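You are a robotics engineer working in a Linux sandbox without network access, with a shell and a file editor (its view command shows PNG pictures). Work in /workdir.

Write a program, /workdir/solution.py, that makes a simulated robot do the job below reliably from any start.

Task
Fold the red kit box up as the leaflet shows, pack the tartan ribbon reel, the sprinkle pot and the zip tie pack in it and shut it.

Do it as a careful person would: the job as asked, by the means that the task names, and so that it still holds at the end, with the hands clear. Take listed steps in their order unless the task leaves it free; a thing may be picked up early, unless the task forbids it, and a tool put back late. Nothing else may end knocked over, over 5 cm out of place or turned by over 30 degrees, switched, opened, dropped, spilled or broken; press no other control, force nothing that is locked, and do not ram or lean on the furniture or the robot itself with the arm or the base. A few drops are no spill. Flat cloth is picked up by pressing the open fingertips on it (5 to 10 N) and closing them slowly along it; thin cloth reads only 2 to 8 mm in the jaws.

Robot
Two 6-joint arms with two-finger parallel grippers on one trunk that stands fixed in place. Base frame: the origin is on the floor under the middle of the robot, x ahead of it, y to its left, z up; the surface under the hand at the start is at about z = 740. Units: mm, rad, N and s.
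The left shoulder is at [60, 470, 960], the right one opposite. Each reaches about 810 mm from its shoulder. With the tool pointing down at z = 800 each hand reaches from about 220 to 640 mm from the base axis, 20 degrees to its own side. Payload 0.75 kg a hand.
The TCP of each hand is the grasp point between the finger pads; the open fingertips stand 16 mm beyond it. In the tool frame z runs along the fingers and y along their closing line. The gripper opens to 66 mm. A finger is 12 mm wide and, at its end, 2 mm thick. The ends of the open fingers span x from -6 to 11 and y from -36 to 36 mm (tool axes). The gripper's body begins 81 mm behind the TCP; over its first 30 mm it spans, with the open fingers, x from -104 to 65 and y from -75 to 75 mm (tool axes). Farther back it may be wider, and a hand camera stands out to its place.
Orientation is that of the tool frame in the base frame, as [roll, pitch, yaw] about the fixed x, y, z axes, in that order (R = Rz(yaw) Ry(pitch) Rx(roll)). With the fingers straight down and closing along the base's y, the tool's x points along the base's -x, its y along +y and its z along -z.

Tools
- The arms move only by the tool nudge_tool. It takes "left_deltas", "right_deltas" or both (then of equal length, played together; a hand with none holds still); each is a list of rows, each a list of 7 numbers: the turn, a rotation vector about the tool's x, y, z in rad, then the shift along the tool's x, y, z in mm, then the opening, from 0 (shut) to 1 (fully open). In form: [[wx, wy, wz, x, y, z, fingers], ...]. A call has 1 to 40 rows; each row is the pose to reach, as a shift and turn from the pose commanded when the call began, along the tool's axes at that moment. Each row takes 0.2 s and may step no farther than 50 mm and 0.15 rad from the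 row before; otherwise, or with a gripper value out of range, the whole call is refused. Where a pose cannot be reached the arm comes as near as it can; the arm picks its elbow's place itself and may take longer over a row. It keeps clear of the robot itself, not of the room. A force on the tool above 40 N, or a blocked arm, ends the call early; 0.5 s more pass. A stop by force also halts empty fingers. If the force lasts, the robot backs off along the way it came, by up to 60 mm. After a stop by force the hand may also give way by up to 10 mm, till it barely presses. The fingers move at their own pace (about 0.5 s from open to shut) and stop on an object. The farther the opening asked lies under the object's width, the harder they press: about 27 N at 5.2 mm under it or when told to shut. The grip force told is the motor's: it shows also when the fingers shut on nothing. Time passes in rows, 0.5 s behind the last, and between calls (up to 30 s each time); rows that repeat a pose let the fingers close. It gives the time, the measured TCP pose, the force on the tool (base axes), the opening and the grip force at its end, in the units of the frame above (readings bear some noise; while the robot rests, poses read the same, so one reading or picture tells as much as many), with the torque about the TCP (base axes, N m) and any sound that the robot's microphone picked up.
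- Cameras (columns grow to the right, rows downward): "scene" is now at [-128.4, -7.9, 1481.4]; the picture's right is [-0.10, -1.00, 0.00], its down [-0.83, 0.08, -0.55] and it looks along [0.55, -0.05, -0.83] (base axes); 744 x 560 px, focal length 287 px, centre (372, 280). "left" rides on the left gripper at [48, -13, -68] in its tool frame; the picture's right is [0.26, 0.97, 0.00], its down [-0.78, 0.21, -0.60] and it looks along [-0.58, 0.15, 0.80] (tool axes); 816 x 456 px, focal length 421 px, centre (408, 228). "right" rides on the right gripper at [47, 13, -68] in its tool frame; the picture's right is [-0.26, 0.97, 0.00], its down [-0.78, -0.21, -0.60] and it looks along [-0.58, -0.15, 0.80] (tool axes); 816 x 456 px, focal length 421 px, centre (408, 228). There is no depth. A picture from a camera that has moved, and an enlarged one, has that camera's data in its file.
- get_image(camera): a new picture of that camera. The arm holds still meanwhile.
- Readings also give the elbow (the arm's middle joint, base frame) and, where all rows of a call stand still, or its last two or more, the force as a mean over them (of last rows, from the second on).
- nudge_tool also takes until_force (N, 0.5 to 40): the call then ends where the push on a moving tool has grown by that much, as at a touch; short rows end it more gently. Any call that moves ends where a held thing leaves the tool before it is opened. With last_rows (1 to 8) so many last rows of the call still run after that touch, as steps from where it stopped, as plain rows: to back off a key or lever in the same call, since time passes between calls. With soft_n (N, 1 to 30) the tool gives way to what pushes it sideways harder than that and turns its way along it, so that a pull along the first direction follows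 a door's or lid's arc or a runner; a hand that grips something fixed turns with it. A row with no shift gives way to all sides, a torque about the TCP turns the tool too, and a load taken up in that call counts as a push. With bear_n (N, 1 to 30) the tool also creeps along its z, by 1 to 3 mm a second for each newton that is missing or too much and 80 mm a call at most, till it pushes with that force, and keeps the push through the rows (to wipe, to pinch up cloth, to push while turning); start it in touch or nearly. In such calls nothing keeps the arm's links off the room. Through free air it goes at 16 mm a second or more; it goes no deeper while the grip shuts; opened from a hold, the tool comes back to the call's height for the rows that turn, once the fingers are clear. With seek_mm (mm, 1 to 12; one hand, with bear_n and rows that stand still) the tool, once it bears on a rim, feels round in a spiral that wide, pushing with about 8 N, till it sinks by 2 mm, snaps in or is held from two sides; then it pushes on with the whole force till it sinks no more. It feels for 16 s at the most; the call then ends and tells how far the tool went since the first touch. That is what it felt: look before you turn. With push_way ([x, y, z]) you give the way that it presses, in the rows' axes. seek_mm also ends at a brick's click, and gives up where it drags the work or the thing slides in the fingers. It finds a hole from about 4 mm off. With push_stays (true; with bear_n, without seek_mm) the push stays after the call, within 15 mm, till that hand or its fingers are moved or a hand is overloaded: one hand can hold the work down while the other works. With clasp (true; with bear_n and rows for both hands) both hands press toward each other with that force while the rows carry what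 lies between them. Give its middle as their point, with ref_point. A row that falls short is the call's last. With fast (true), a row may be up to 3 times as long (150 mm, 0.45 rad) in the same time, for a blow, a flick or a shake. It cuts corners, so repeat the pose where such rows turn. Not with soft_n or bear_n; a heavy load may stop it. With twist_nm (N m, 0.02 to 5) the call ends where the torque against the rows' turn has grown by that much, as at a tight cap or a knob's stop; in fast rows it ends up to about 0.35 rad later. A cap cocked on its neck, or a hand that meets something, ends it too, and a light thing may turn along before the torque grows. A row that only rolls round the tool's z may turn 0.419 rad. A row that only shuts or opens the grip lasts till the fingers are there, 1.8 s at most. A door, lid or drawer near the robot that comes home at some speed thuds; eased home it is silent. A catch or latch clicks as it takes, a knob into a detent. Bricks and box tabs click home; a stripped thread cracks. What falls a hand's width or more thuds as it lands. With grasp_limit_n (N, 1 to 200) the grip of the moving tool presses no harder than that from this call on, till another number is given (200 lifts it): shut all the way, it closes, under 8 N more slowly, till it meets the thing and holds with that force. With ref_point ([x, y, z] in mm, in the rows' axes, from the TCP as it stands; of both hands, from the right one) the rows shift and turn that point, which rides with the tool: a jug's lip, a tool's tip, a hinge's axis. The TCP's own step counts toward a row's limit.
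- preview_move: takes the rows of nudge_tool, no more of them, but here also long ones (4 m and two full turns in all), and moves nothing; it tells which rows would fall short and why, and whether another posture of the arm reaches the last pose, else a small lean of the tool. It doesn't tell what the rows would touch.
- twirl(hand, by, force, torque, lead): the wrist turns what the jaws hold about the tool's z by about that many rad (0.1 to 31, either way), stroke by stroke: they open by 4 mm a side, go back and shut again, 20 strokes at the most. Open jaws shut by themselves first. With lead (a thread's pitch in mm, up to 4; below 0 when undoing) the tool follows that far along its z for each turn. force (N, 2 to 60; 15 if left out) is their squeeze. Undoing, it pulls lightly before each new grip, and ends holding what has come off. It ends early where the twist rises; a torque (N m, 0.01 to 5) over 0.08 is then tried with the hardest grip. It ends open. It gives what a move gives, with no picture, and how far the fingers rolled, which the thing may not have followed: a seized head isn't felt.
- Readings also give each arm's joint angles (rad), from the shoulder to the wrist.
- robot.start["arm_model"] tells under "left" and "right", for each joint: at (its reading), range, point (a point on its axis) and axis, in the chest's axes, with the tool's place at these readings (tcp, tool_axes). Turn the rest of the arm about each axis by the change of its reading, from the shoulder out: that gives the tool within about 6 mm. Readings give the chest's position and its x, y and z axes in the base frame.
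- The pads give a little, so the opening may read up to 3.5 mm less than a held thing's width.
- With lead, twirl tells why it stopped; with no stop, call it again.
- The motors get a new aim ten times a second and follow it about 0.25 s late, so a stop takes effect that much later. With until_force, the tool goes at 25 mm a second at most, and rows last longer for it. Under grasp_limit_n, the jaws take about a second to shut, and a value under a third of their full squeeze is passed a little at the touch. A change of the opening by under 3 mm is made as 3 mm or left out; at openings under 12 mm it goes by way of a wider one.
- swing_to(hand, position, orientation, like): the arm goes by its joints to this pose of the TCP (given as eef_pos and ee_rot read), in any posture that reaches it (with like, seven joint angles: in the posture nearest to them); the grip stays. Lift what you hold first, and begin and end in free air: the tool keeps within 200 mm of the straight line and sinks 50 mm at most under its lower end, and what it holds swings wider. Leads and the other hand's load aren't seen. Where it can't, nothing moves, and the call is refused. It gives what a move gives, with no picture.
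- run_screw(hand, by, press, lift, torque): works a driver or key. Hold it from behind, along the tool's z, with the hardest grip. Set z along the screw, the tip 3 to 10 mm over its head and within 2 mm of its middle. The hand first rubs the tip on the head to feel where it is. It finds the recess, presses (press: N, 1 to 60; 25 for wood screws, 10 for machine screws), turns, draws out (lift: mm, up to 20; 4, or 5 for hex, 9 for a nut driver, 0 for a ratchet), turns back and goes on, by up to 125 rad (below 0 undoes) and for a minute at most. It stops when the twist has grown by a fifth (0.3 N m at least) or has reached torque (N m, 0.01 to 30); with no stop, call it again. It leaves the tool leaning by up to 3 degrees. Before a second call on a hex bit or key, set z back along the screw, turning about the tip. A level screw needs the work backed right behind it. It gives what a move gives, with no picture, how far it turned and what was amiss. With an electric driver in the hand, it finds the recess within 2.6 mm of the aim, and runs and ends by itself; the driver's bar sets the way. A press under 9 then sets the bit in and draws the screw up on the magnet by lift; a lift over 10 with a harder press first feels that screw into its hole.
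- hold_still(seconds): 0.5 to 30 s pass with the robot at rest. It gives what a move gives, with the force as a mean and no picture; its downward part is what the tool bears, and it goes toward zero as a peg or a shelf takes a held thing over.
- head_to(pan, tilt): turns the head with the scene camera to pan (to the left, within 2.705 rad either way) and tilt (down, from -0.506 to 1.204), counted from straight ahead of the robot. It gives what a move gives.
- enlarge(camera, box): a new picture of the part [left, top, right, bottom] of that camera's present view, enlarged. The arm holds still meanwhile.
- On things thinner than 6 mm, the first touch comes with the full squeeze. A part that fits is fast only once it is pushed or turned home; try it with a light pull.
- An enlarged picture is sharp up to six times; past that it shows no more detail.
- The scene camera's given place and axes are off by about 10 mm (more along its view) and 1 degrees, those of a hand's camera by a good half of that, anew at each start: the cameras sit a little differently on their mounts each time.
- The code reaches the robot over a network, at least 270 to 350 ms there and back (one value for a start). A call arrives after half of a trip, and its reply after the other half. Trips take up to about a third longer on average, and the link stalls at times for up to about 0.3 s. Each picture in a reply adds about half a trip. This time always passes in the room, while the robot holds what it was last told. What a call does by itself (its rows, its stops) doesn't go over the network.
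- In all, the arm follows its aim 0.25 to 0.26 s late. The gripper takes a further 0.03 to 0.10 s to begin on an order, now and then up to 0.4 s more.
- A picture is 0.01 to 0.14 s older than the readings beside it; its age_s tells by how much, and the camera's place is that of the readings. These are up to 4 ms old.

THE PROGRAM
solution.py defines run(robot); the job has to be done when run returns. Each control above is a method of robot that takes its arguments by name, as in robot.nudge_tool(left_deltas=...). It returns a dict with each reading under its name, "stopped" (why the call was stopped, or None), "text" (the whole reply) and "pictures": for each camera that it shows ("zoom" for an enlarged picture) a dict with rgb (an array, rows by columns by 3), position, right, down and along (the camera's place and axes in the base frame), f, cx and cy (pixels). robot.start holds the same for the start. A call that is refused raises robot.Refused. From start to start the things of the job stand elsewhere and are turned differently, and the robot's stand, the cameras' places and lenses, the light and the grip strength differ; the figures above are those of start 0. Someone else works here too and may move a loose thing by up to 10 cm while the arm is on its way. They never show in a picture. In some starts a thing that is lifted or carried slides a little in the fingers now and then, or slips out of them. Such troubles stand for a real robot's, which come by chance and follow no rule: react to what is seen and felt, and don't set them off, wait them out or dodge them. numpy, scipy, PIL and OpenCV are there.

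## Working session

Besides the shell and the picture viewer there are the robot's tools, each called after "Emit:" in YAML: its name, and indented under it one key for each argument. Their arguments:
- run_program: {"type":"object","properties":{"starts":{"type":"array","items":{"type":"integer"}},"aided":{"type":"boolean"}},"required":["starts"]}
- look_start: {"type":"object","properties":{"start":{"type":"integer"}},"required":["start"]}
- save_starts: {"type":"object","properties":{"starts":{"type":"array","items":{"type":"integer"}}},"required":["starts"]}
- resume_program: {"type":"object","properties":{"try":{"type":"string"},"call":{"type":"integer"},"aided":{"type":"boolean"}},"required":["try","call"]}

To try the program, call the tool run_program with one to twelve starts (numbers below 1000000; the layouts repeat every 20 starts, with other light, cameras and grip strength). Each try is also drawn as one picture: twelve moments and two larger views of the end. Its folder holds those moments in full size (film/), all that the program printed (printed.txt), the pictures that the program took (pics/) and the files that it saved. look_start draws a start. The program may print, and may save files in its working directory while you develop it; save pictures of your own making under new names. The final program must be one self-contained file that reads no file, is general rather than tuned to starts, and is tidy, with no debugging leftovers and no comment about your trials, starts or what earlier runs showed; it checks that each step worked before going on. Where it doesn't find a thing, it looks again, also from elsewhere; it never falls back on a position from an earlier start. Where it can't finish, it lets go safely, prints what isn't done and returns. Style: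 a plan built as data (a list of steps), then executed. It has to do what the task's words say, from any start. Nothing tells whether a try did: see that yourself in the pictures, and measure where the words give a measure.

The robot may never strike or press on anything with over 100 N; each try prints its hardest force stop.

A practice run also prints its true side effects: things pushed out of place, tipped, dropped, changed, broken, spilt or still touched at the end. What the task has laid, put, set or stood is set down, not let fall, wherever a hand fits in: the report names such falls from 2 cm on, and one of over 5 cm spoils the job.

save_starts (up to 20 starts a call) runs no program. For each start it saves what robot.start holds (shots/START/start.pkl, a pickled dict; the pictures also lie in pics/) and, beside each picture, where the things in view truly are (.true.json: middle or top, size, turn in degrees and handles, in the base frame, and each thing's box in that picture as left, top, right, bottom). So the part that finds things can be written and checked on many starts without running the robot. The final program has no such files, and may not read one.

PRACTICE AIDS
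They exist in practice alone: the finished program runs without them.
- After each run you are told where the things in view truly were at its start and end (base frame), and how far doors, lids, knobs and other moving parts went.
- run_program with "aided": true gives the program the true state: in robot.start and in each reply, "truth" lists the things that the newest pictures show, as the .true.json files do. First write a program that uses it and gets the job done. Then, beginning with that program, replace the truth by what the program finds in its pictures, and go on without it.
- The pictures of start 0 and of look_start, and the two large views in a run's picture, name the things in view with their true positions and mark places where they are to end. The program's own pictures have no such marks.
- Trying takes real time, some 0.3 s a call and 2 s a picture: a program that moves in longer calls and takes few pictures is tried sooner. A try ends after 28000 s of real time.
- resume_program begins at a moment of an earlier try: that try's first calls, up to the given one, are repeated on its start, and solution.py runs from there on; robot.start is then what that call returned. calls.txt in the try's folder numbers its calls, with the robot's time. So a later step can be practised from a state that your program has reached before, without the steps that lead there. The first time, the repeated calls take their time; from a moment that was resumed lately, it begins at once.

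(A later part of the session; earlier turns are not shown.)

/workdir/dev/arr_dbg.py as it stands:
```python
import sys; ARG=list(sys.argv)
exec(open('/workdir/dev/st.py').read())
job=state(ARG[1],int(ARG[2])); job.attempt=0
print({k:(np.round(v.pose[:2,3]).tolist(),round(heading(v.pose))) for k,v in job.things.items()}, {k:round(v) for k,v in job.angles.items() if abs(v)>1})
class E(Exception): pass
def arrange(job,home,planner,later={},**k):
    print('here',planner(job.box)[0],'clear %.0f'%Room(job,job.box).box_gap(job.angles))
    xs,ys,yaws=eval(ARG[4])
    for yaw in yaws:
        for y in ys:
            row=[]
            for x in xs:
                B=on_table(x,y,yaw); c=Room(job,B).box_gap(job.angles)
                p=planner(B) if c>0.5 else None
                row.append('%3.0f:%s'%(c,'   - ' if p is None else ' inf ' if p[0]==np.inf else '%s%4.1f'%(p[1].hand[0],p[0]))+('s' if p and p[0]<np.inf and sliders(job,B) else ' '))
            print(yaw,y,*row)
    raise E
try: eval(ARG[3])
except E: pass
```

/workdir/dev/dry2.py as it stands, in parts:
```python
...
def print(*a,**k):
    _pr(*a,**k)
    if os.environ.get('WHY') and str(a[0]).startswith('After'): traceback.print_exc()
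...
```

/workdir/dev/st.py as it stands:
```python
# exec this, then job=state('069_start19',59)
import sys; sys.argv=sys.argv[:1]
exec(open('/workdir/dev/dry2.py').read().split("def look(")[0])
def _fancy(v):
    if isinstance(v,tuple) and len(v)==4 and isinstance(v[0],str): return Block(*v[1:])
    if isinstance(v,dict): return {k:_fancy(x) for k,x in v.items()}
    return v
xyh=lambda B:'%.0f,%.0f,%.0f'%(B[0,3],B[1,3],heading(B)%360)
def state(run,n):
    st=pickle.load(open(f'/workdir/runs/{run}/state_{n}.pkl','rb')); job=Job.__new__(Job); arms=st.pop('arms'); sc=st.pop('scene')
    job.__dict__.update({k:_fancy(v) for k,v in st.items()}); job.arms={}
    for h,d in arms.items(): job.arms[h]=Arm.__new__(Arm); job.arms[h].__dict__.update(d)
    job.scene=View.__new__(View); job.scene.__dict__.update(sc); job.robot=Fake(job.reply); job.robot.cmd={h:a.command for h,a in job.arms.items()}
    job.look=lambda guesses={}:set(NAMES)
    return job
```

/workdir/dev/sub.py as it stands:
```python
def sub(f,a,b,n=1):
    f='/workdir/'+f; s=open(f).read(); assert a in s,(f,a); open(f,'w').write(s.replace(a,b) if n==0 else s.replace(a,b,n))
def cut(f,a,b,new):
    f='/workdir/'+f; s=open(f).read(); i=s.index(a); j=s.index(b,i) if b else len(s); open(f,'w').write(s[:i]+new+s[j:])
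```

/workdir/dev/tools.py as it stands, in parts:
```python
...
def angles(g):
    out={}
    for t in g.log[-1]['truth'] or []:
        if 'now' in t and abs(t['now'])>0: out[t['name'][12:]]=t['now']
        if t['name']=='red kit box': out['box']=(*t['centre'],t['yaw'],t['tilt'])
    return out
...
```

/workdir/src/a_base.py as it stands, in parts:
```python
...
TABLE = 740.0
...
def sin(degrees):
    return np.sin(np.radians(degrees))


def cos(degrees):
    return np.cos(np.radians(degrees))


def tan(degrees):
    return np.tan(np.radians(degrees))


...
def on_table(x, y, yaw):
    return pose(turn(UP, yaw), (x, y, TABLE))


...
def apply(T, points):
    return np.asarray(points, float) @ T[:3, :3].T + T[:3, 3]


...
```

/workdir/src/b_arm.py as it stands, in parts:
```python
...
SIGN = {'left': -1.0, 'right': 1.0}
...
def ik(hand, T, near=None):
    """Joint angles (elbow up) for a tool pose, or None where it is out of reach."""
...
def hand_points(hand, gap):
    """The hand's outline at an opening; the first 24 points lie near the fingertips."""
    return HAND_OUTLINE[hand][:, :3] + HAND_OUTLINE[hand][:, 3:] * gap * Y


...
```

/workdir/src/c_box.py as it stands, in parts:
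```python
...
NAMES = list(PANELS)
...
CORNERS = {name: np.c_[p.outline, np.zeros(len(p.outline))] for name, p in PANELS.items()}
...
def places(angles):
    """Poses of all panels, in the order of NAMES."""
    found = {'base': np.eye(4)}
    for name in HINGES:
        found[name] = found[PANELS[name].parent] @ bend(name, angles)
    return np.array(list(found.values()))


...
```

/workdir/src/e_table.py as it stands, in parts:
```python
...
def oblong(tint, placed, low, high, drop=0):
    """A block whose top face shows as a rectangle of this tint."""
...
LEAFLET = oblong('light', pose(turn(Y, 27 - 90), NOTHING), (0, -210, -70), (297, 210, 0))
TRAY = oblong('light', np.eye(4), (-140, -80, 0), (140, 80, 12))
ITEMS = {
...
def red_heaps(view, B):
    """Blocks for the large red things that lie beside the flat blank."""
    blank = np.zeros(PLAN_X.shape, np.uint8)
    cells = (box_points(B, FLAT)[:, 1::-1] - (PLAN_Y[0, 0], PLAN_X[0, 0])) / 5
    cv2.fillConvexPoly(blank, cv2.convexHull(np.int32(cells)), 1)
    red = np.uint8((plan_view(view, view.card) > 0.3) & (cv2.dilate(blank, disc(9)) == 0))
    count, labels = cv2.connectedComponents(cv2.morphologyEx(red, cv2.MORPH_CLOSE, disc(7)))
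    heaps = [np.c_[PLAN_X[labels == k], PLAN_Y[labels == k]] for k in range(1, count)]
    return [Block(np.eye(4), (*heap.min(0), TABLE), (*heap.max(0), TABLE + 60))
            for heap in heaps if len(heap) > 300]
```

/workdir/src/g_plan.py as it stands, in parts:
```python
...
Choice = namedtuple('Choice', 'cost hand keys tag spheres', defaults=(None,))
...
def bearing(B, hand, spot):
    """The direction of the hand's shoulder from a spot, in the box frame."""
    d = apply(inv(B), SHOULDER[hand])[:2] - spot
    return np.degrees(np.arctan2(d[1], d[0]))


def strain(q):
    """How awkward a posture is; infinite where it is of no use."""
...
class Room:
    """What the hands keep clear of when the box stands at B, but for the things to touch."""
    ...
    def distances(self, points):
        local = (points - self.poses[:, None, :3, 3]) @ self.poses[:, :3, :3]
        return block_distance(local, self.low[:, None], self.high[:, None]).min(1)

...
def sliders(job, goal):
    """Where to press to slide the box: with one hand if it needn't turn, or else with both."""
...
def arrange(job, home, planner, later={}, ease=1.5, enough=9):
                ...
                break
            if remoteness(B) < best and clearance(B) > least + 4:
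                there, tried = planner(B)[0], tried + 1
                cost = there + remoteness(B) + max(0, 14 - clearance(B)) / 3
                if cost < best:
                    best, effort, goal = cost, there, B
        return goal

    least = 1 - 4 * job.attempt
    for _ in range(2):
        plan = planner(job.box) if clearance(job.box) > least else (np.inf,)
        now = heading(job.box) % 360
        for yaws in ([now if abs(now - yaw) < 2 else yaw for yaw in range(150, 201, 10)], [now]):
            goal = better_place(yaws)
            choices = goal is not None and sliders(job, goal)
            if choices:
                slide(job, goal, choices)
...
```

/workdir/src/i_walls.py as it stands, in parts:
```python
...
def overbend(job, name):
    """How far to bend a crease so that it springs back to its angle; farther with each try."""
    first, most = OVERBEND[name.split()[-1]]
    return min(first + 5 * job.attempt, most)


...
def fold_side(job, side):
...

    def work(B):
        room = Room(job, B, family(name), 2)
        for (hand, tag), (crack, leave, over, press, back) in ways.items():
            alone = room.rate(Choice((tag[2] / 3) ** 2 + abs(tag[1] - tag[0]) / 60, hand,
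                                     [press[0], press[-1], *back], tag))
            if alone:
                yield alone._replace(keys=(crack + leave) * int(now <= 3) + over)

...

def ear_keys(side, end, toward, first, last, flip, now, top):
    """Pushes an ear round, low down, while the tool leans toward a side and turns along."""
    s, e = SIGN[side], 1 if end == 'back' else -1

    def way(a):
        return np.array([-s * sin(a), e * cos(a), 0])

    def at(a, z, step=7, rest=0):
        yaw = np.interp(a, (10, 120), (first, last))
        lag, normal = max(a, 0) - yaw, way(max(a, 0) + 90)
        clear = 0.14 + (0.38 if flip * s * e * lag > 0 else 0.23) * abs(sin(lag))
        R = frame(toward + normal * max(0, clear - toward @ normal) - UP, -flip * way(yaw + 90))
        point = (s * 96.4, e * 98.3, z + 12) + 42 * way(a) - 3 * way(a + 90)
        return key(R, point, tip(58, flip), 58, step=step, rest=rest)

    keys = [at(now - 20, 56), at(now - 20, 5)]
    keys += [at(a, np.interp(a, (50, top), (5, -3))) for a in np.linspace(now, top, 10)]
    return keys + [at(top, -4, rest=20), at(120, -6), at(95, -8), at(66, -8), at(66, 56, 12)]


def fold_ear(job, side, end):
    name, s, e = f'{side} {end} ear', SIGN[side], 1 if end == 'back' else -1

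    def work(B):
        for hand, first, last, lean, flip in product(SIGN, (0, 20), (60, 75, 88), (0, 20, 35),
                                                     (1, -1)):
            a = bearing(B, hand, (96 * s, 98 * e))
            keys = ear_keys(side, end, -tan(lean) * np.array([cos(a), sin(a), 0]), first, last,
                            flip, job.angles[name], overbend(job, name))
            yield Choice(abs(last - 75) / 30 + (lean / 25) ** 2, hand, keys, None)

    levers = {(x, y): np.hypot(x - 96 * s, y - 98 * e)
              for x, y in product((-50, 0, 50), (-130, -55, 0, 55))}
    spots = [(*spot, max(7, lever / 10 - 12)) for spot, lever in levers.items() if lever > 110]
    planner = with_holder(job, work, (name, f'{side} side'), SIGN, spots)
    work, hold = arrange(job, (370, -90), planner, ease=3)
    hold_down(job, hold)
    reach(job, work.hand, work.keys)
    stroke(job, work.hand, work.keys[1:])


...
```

Emit:
resume_program:
  try: "077_start68"
  call: 244
  aided: true

```text
start 68: the program ran to its end; ended at 742 s after 37 calls; force stops 0; side effects: kit box is still touched; kit box inner is still touched; picture: runs/079_start68/film.png
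truly, at the start (base frame, mm): red kit box middle [328.0, -245.0, 741.0], turned -177.0 degrees; tartan ribbon reel middle [508.0, 108.0, 756.0], turned 100.0 degrees; red kit box inside top [328.0, -247.0, 743.0], turned -177.0 degrees; sprinkle pot middle [424.0, 93.0, 757.0], turned 100.0 degrees; zip tie pack middle [340.0, 78.0, 754.0], turned 100.0 degrees; red kit box left side middle [450.0, -238.0, 741.0], turned to 0.0 degrees (shut 90.0, open 0.0); red kit box left back ear middle [456.0, -365.0, 741.0], turned to 0.0 degrees (shut 90.0, open 0.0); red kit box back wall middle [335.0, -372.0, 741.0], turned to -0.0 degrees (shut 90.0, open 0.0); leaflet middle [652.0, -277.0, 873.0], turned -84.0 degrees; red kit box left front ear middle [442.0, -111.0, 741.0], turned to -0.0 degrees (shut 90.0, open 0.0); trims tray middle [419.0, 92.0, 746.0], turned 100.0 degrees; red kit box front wall middle [321.0, -118.0, 741.0], turned to -0.0 degrees (shut 90.0, open 0.0); red kit box right side middle [206.0, -252.0, 741.0], turned to 0.0 degrees (shut 90.0, open 0.0); red kit box wall top middle [319.0, -89.0, 741.0], turned to -0.0 degrees (shut 90.0, open 0.0); red kit box left lid wing middle [453.0, -491.0, 741.0], turned to 0.0 degrees (shut 90.0, open 0.0); red kit box right back ear middle [213.0, -378.0, 741.0], turned to 0.0 degrees (shut 90.0, open 0.0)
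truly, at the end (base frame, mm): red kit box middle [302.0, -125.0, 741.0], turned -174.0 degrees; tartan ribbon reel middle [509.0, 128.0, 756.0], turned 86.0 degrees; red kit box inside top [303.0, -126.0, 743.0], turned -174.0 degrees; sprinkle pot middle [424.0, 132.0, 757.0], turned 87.0 degrees; zip tie pack middle [339.0, 135.0, 754.0], turned 87.0 degrees; red kit box inner wall middle [294.0, -44.0, 771.0], turned to 49.0 degrees (shut 90.0, open 0.0); red kit box front wall middle [292.0, -24.0, 767.0], turned to 89.9 degrees (shut 90.0, open 0.0); red kit box wall top middle [292.0, -27.0, 792.0], turned to 97.8 degrees (shut 90.0, open 0.0); red kit box right back ear middle [245.0, -232.0, 767.0], turned to 85.5 degrees (shut 90.0, open 0.0); red kit box back wall middle [316.0, -251.0, 741.0], turned to 0.0 degrees (shut 90.0, open 0.0); red kit box left back ear middle [380.0, -218.0, 767.0], turned to 85.4 degrees (shut 90.0, open 0.0); red kit box right side middle [207.0, -135.0, 767.0], turned to 90.8 degrees (shut 90.0, open 0.0); red kit box left side middle [398.0, -115.0, 767.0], turned to 90.4 degrees (shut 90.0, open 0.0); red kit box lid middle [328.0, -373.0, 741.0], turned to -0.0 degrees (shut 90.0, open 0.0); red kit box right lid wing middle [217.0, -388.0, 742.0], turned to 0.0 degrees (shut 90.0, open 0.0); trims tray middle [419.0, 133.0, 746.0], turned 86.0 degrees
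truly, parts that move: red kit box left side turns from 90 (shut) to 0 (open) degrees: 0 at the start, 0 to 90.4 on the way, 90.4 at the end; red kit box left back ear turns from 90 (shut) to 0 (open) degrees: 0 at the start, 0 to 85.6 on the way, 85.4 at the end; red kit box back wall turns from 90 (shut) to 0 (open) degrees: -0 at the start, -0 to -0 on the way, 0 at the end; red kit box left front ear turns from 90 (shut) to 0 (open) degrees: -0 at the start, -0 to 90.1 on the way, 89.6 at the end; red kit box front wall turns from 90 (shut) to 0 (open) degrees: -0 at the start, -0 to 90.5 on the way, 89.9 at the end; red kit box right side turns from 90 (shut) to 0 (open) degrees: 0 at the start, 0 to 90.8 on the way, 90.8 at the end; red kit box wall top turns from 90 (shut) to 0 (open) degrees: -0 at the start, -0 to 98.1 on the way, 97.8 at the end; red kit box left lid wing turns from 90 (shut) to 0 (open) degrees: 0 at the start, 0 to 0.1 on the way, 0.1 at the end
```

```bash
cd /workdir && grep "  T \|tool z\|!!" runs/079_start68/log.txt | cut -c1-200
```

```text
tool z [0.0, 0.71, -0.71] [1.0, 0.31, 2.04, 0.42, 0.47, 0.75]
  T 260 start fw=32.4 wt=7.3 iw=1.1 rfe=89.3 lfe=84.0 ls=88.5 rs=90.8 tip [  21. -205.   79.] short [-1. -0.  1.] F [ 3. -8.  4.] gap 0.0 grip 25.5
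  T 265 3 fw=79.3 wt=10.2 iw=2.6 rfe=89.3 lfe=88.6 ls=87.9 rs=90.8 tip [  20. -131.   67.] short [0. 1. 3.] F [ 2. -9.  4.] gap 54.0 grip 0.1
  T 267 4 fw=90.5 wt=23.0 iw=11.0 rfe=90.1 lfe=90.1 ls=87.9 rs=90.8 tip [  19. -103.   61.] short [1. 4. 5.] F [  3. -15.   5.] gap 53.8 grip 0.2
  T 269 5 fw=90.5 wt=48.3 iw=11.7 rfe=90.1 lfe=90.1 ls=87.9 rs=90.8 tip [ 19. -91.  57.] short [1. 1. 0.] F [  3. -12.   8.] gap 38.6 grip 0.0
  T 271 6 fw=89.0 wt=63.9 iw=10.9 rfe=89.7 lfe=89.5 ls=87.9 rs=90.8 tip [ 19. -89.  54.] short [ 1. -3. -3.] F [ 1. -7.  8.] gap 30.2 grip 2.8
  T 273 7 fw=86.3 wt=94.4 iw=11.0 rfe=89.7 lfe=89.4 ls=89.7 rs=90.8 tip [ 19. -93.  45.] short [1. 1. 1.] F [ 2. -8. 11.] gap 24.6 grip 2.8
  T 275 8 fw=88.5 wt=97.7 iw=14.0 rfe=89.7 lfe=89.9 ls=90.2 rs=90.8 tip [ 19. -90.  42.] short [ 1.  1. -3.] F [  4. -13.  10.] gap 30.5 grip 0.2
  T 277 9 fw=89.2 wt=98.0 iw=26.8 rfe=89.7 lfe=89.8 ls=90.3 rs=90.8 tip [ 19. -86.  35.] short [ 1. -1. -3.] F [  3. -14.   9.] gap 33.9 grip 0.1
  T 279 10 fw=89.7 wt=98.1 iw=39.5 rfe=89.6 lfe=89.6 ls=90.4 rs=90.8 tip [ 20. -85.  26.] short [-0. -1. -3.] F [  4. -16.   6.] gap 37.0 grip 0.5
  T 281 11 fw=89.9 wt=97.8 iw=48.9 rfe=89.6 lfe=89.6 ls=90.4 rs=90.8 tip [ 21. -84.   7.] short [-1. -2. -3.] F [-2.  6.  5.] gap 37.2 grip 1.3
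```

```bash
cd /workdir && python3 - <<'EOF'
exec(open('dev/sub.py').read())
sub('src/e_table.py',"TRAY = oblong('light', np.eye(4), (-140, -80, 0), (140, 80, 12))","TRAY = oblong('light', np.eye(4), (-140, -80, -60), (140, 80, 12))")
sub('src/e_table.py',"(*heap.min(0), TABLE), (*heap.max(0), TABLE + 60))","(*heap.min(0), TABLE - 60), (*heap.max(0), TABLE + 60))")
sub('src/g_plan.py',"least = 1 - 4 * job.attempt","least = max(1 - 4 * job.attempt, -10)")
cut('src/i_walls.py',"    def work(B):\n        for hand, first, last, lean, flip","    levers = ",'''    work = []
    for hand, first, last, (lean, swing), flip in product(
            SIGN, (0, 20), (60, 75, 88), [(0, 0), *product((20, 34), (-25, 0, 25))], (1, -1)):
        a = bearing(job.box, hand, (96 * s, 98 * e)) + swing
        keys = ear_keys(side, end, -tan(lean) * np.array([cos(a), sin(a), 0]), first, last, flip,
                        job.angles[name], overbend(job, name))
        work.append(Choice(abs(last - 75) / 30 + (lean / 25) ** 2, hand, keys, (first,last,lean,swing,flip)))
''')
sub('src/i_walls.py',"""1 if end == 'back' else -1

    work = []""","""1 if end == 'back' else -1
    work = []""")
sub('dev/arr_dbg.py',"    print('here'","    job.things['tray']=job.things['tray']._replace(low=TRAY.block.low)\n    print('here'")
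sub('dev/arr_dbg.py',"+('s' if p and p[0]<np.inf and sliders(job,B) else ' '))","+('s' if p and p[0]<np.inf and sliders(job,B) else ' ')+(str(p[1].tag).replace(' ','') if p and p[0]<np.inf and os.environ.get('TAG') else ''))")
EOF
time TAG=1 python3 dev/arr_dbg.py 077_start68 129 "fold_ear(job,'right','front')" "((340,355,370,385,400),(-234,-240,-246),(160,170,180))"
```

```text
{'platform': ([0.0, 0.0], 0), 0: ([0.0, 0.0], 0), 'leaflet': ([560.0, -293.0], 6), 'tray': ([419.0, 86.0], 10)} {'right side': 91, 'right front ear': -33, 'right back ear': 87, 'left side': 98, 'left front ear': -46, 'left back ear': -45}
here inf clear 1
160 -234   1:l 6.2s(0,88,34,0,1)   4: inf     6: inf    -6:   -   -19:   -  
160 -240   7: inf    10: inf     8: inf    -5:   -   -18:   -  
160 -246  13: inf    16: inf     9: inf    -5:   -   -18:   -  
170 -234  -1:   -     1: inf     4: inf     6: inf    -6:   -  
170 -240   4: inf     7: inf    10: inf     8: inf    -6:   -  
170 -246  10: inf    13: inf    16: inf     8: inf    -5:   -  
180 -234   6: inf     6: inf     8: inf    11: inf    11: inf  
180 -240  12: inf    12: inf    14: inf    17: inf    11: inf  
180 -246  18: inf    18: inf    20: inf    22: inf    12: inf  
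real	0m8.016s
user	0m7.580s
sys	0m0.115s
```

```bash
cd /workdir && cat > dev/why.py <<'EOF'
import sys; ARG=list(sys.argv)
exec(open('/workdir/dev/st.py').read())
def why(job,B,touch,c):
    room=Room(job,B,touch,4); names=[n for n in {**job.things,**job.items} if n not in touch]+list(job.packed)+[n for n,F in zip(NAMES,places(job.angles)) if n not in touch and apply(F,CORNERS[n])[:,2].max()>6]
    Q=[ik(c.hand,B@k.T) for k in c.keys]; S=[strain(q) for q in Q]; i=int(np.argmax(S))
    G=[room.distances(apply(B@k.T,hand_points(c.hand,k.gap))) for k in c.keys]; j=int(np.argmin([g.min() for g in G]))
    low=min(apply(B@k.T,hand_points(c.hand,k.gap))[24:,2].min()-TABLE for k in c.keys)
    jump=max([np.abs(a-b).max() for a,b in zip(Q,Q[1:]) if a is not None and b is not None]+[0])
    return S[i],G[j].min(),'strain %.1f@%d %s gap %.0f@%d %s low %.0f jump %.1f'%(S[i],i,None if Q[i] is None else Q[i][2:].round(2).tolist(),G[j].min(),j,names[G[j].argmin()],low,jump)
if __name__=='__main__':
    job=state(ARG[1],int(ARG[2])); job.attempt=0
    B=on_table(*eval(ARG[3])); out=[]
    for hand,first,last,lean,swing,flip in product(['left'],(-20,0,20),(60,75,88),(27,34,42),(-50,-25,0,25),(1,-1)):
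        a=bearing(B,hand,(96,-98))+swing
        keys=ear_keys('right','front',-tan(lean)*np.array([cos(a),sin(a),0]),first,last,flip,-33,147)
        s,g,t=why(job,B,('right front ear','right side'),Choice(0,hand,keys,None)); out.append((min(s,50)+max(0,8-g),(first,last,lean,swing,flip),t))
    for o in sorted(out)[:14]: print(*o[1:])
EOF
python3 dev/why.py 077_start68 129 "370,-240,180"; echo; python3 dev/why.py 077_start68 129 "395,-240,180" | head -6
```

```text
(20, 88, 42, 25, -1) strain 1.8@10 [1.03, -0.45, 0.36, -1.63] gap -27@13 platform low 14 jump 1.2
(0, 88, 42, 25, -1) strain 1.8@10 [1.03, -0.45, 0.36, -1.63] gap -27@1 platform low 14 jump 1.2
(20, 75, 42, 25, -1) strain 2.2@10 [1.05, -0.31, 0.31, -1.46] gap -27@1 platform low 15 jump 1.2
(0, 75, 42, 25, -1) strain 2.2@10 [1.05, -0.31, 0.31, -1.46] gap -27@1 platform low 15 jump 1.2
(20, 60, 42, 25, -1) strain 2.5@10 [1.07, -0.15, 0.27, -1.24] gap -27@1 platform low 17 jump 1.2
(0, 60, 42, 25, -1) strain 2.5@10 [1.07, -0.15, 0.27, -1.24] gap -27@1 platform low 17 jump 1.2
(-20, 88, 42, 25, -1) strain 1.8@10 [1.03, -0.45, 0.36, -1.63] gap -31@1 platform low 15 jump 1.2
(-20, 75, 42, 25, -1) strain 2.2@10 [1.05, -0.31, 0.31, -1.46] gap -31@1 platform low 15 jump 1.2
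(-20, 60, 42, 25, -1) strain 2.5@10 [1.07, -0.15, 0.27, -1.24] gap -31@1 platform low 16 jump 1.2
(-20, 88, 42, 25, 1) strain 2.2@13 [0.88, -0.63, 0.57, 1.63] gap -35@1 platform low 16 jump 5.7
(0, 60, 34, -25, -1) strain inf@9 [0.6, 0.42, 0.88, -1.53] gap -0@1 platform low 22 jump 0.3
(0, 75, 34, -25, -1) strain inf@9 [0.61, 0.42, 0.87, -1.76] gap -0@1 platform low 22 jump 0.3
(0, 88, 34, -25, -1) strain inf@9 [0.63, 0.42, 0.86, -1.97] gap -0@1 platform low 22 jump 0.3
(0, 60, 34, -50, -1) strain inf@7 None gap -0@1 platform low 25 jump 0.4

(20, 88, 42, 25, -1) strain 2.5@12 [0.86, 0.56, 0.49, -2.42] gap -9@1 platform low 14 jump 1.1
(0, 88, 42, 25, -1) strain 2.5@12 [0.86, 0.56, 0.49, -2.42] gap -16@1 platform low 14 jump 1.1
(-20, 88, 42, 25, -1) strain 2.5@12 [0.86, 0.56, 0.49, -2.42] gap -17@1 platform low 14 jump 1.1
(-20, 60, 27, -50, -1) strain inf@7 None gap 10@1 platform low 29 jump 0.6
(-20, 60, 27, -50, 1) strain inf@0 [1.23, -0.06, 0.67, -3.11] gap 12@1 platform low 24 jump 6.2
(-20, 60, 27, -25, -1) strain inf@7 [0.62, 0.32, 0.97, -1.02] gap 10@1 platform low 27 jump 0.5
```

```bash
cd /workdir && python3 - <<'EOF'
exec(open('dev/sub.py').read())
sub('src/i_walls.py','''def ear_keys(side, end, toward, first, last, flip, now, top):
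    """Pushes an ear round, low down, while the tool leans toward a side and turns along."""''','''def ear_keys(side, end, back, leans, yaws, flip, now, top):
    """Pushes an ear round, low down, while the tool leans back toward a bearing and turns along.

    leans and yaws give the tool's first and last.
    """''')
sub('src/i_walls.py',"        yaw = np.interp(a, (10, 120), (first, last))\n","""        yaw = np.interp(a, (10, 120), yaws)
        toward = -tan(np.interp(a, (-40, 80), leans)) * np.array([cos(back), sin(back), 0])
""")
cut('src/i_walls.py',"    work = []\n    for hand, first, last, (lean","    levers = ",'''
    def work(B):
        for hand, yaws, leans, flip in product(
                SIGN, product((0, 20), (60, 75, 88)),
                ((0, 0), (20, 20), (8, 27), (14, 35), (18, 41), (35, 35)), (1, -1)):
            keys = ear_keys(side, end, bearing(B, hand, (96 * s, 98 * e)), leans, yaws, flip,
                            job.angles[name], overbend(job, name))
            cost = abs(yaws[1] - 75) / 30 + (leans[1] / 25) ** 2 + (leans[0] != leans[1]) / 2
            yield Choice(cost, hand, keys, (*leans,*yaws,flip))

''')
EOF
time TAG=1 python3 dev/arr_dbg.py 077_start68 129 "fold_ear(job,'right','front')" "((355,370,385,400),(-234,-240,-246),(170,180))"
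```

```text
{'platform': ([0.0, 0.0], 0), 0: ([0.0, 0.0], 0), 'leaflet': ([560.0, -293.0], 6), 'tray': ([419.0, 86.0], 10)} {'right side': 91, 'right front ear': -33, 'right back ear': 87, 'left side': 98, 'left front ear': -46, 'left back ear': -45}
here 6.6282269489841275 clear 1
170 -234   1:l 6.7s(14,35,0,88,1)   4:l 5.6s(18,41,0,75,1)   6:l 5.7s(18,41,0,88,1)  -6:   -  
170 -240   7:l 7.0s(18,41,0,75,1)  10:l 5.8s(18,41,0,88,1)   8:l 6.3s(18,41,0,88,1)  -6:   -  
170 -246  13:l 7.2s(18,41,0,88,1)  16:l 6.3s(18,41,0,88,1)   8: inf    -5:   -  
180 -234   6: inf     8: inf    11:l 6.2s(18,41,0,75,1)  11:l 6.3s(18,41,0,75,1)
180 -240  12: inf    14: inf    17:l 6.7s(18,41,0,75,1)  11: inf  
180 -246  18: inf    20: inf    22: inf    12: inf  
real	0m19.243s
user	0m18.930s
sys	0m0.228s
```

```bash
cd /workdir && wc -l src/*.py && cat mk.sh
```

```text
  132 src/a_base.py
  119 src/b_arm.py
  113 src/c_box.py
  225 src/d_sight.py
   77 src/e_table.py
  183 src/f_rig.py
  397 src/g_plan.py
  197 src/h_calib.py
  297 src/i_walls.py
  169 src/j_lid.py
  177 src/k_items.py
   89 src/z_run.py
 2175 total
#!/bin/bash
# mk.sh final | mk.sh dev [STOP text] [state.pkl] [extra.py]
cd /workdir
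python3 - "$@" <<'PY'
import sys,glob,base64
a=sys.argv[1:]+['']*4
s='\n\n'.join(open(f).read().rstrip('\n')+'\n' for f in sorted(glob.glob('src/[a-z]_*.py')))
if a[0]=='dev':
    s+="\nSTOP=%r\nSTATE=%r\n"%(a[1],base64.b64encode(open(a[2],'rb').read()).decode() if a[2] else '')+open('dev/harness.py').read()+(open(a[3]).read() if a[3] else '')
open('solution.py','w').write(s)
PY
python3 -c "import solution" && wc -l solution.py
```

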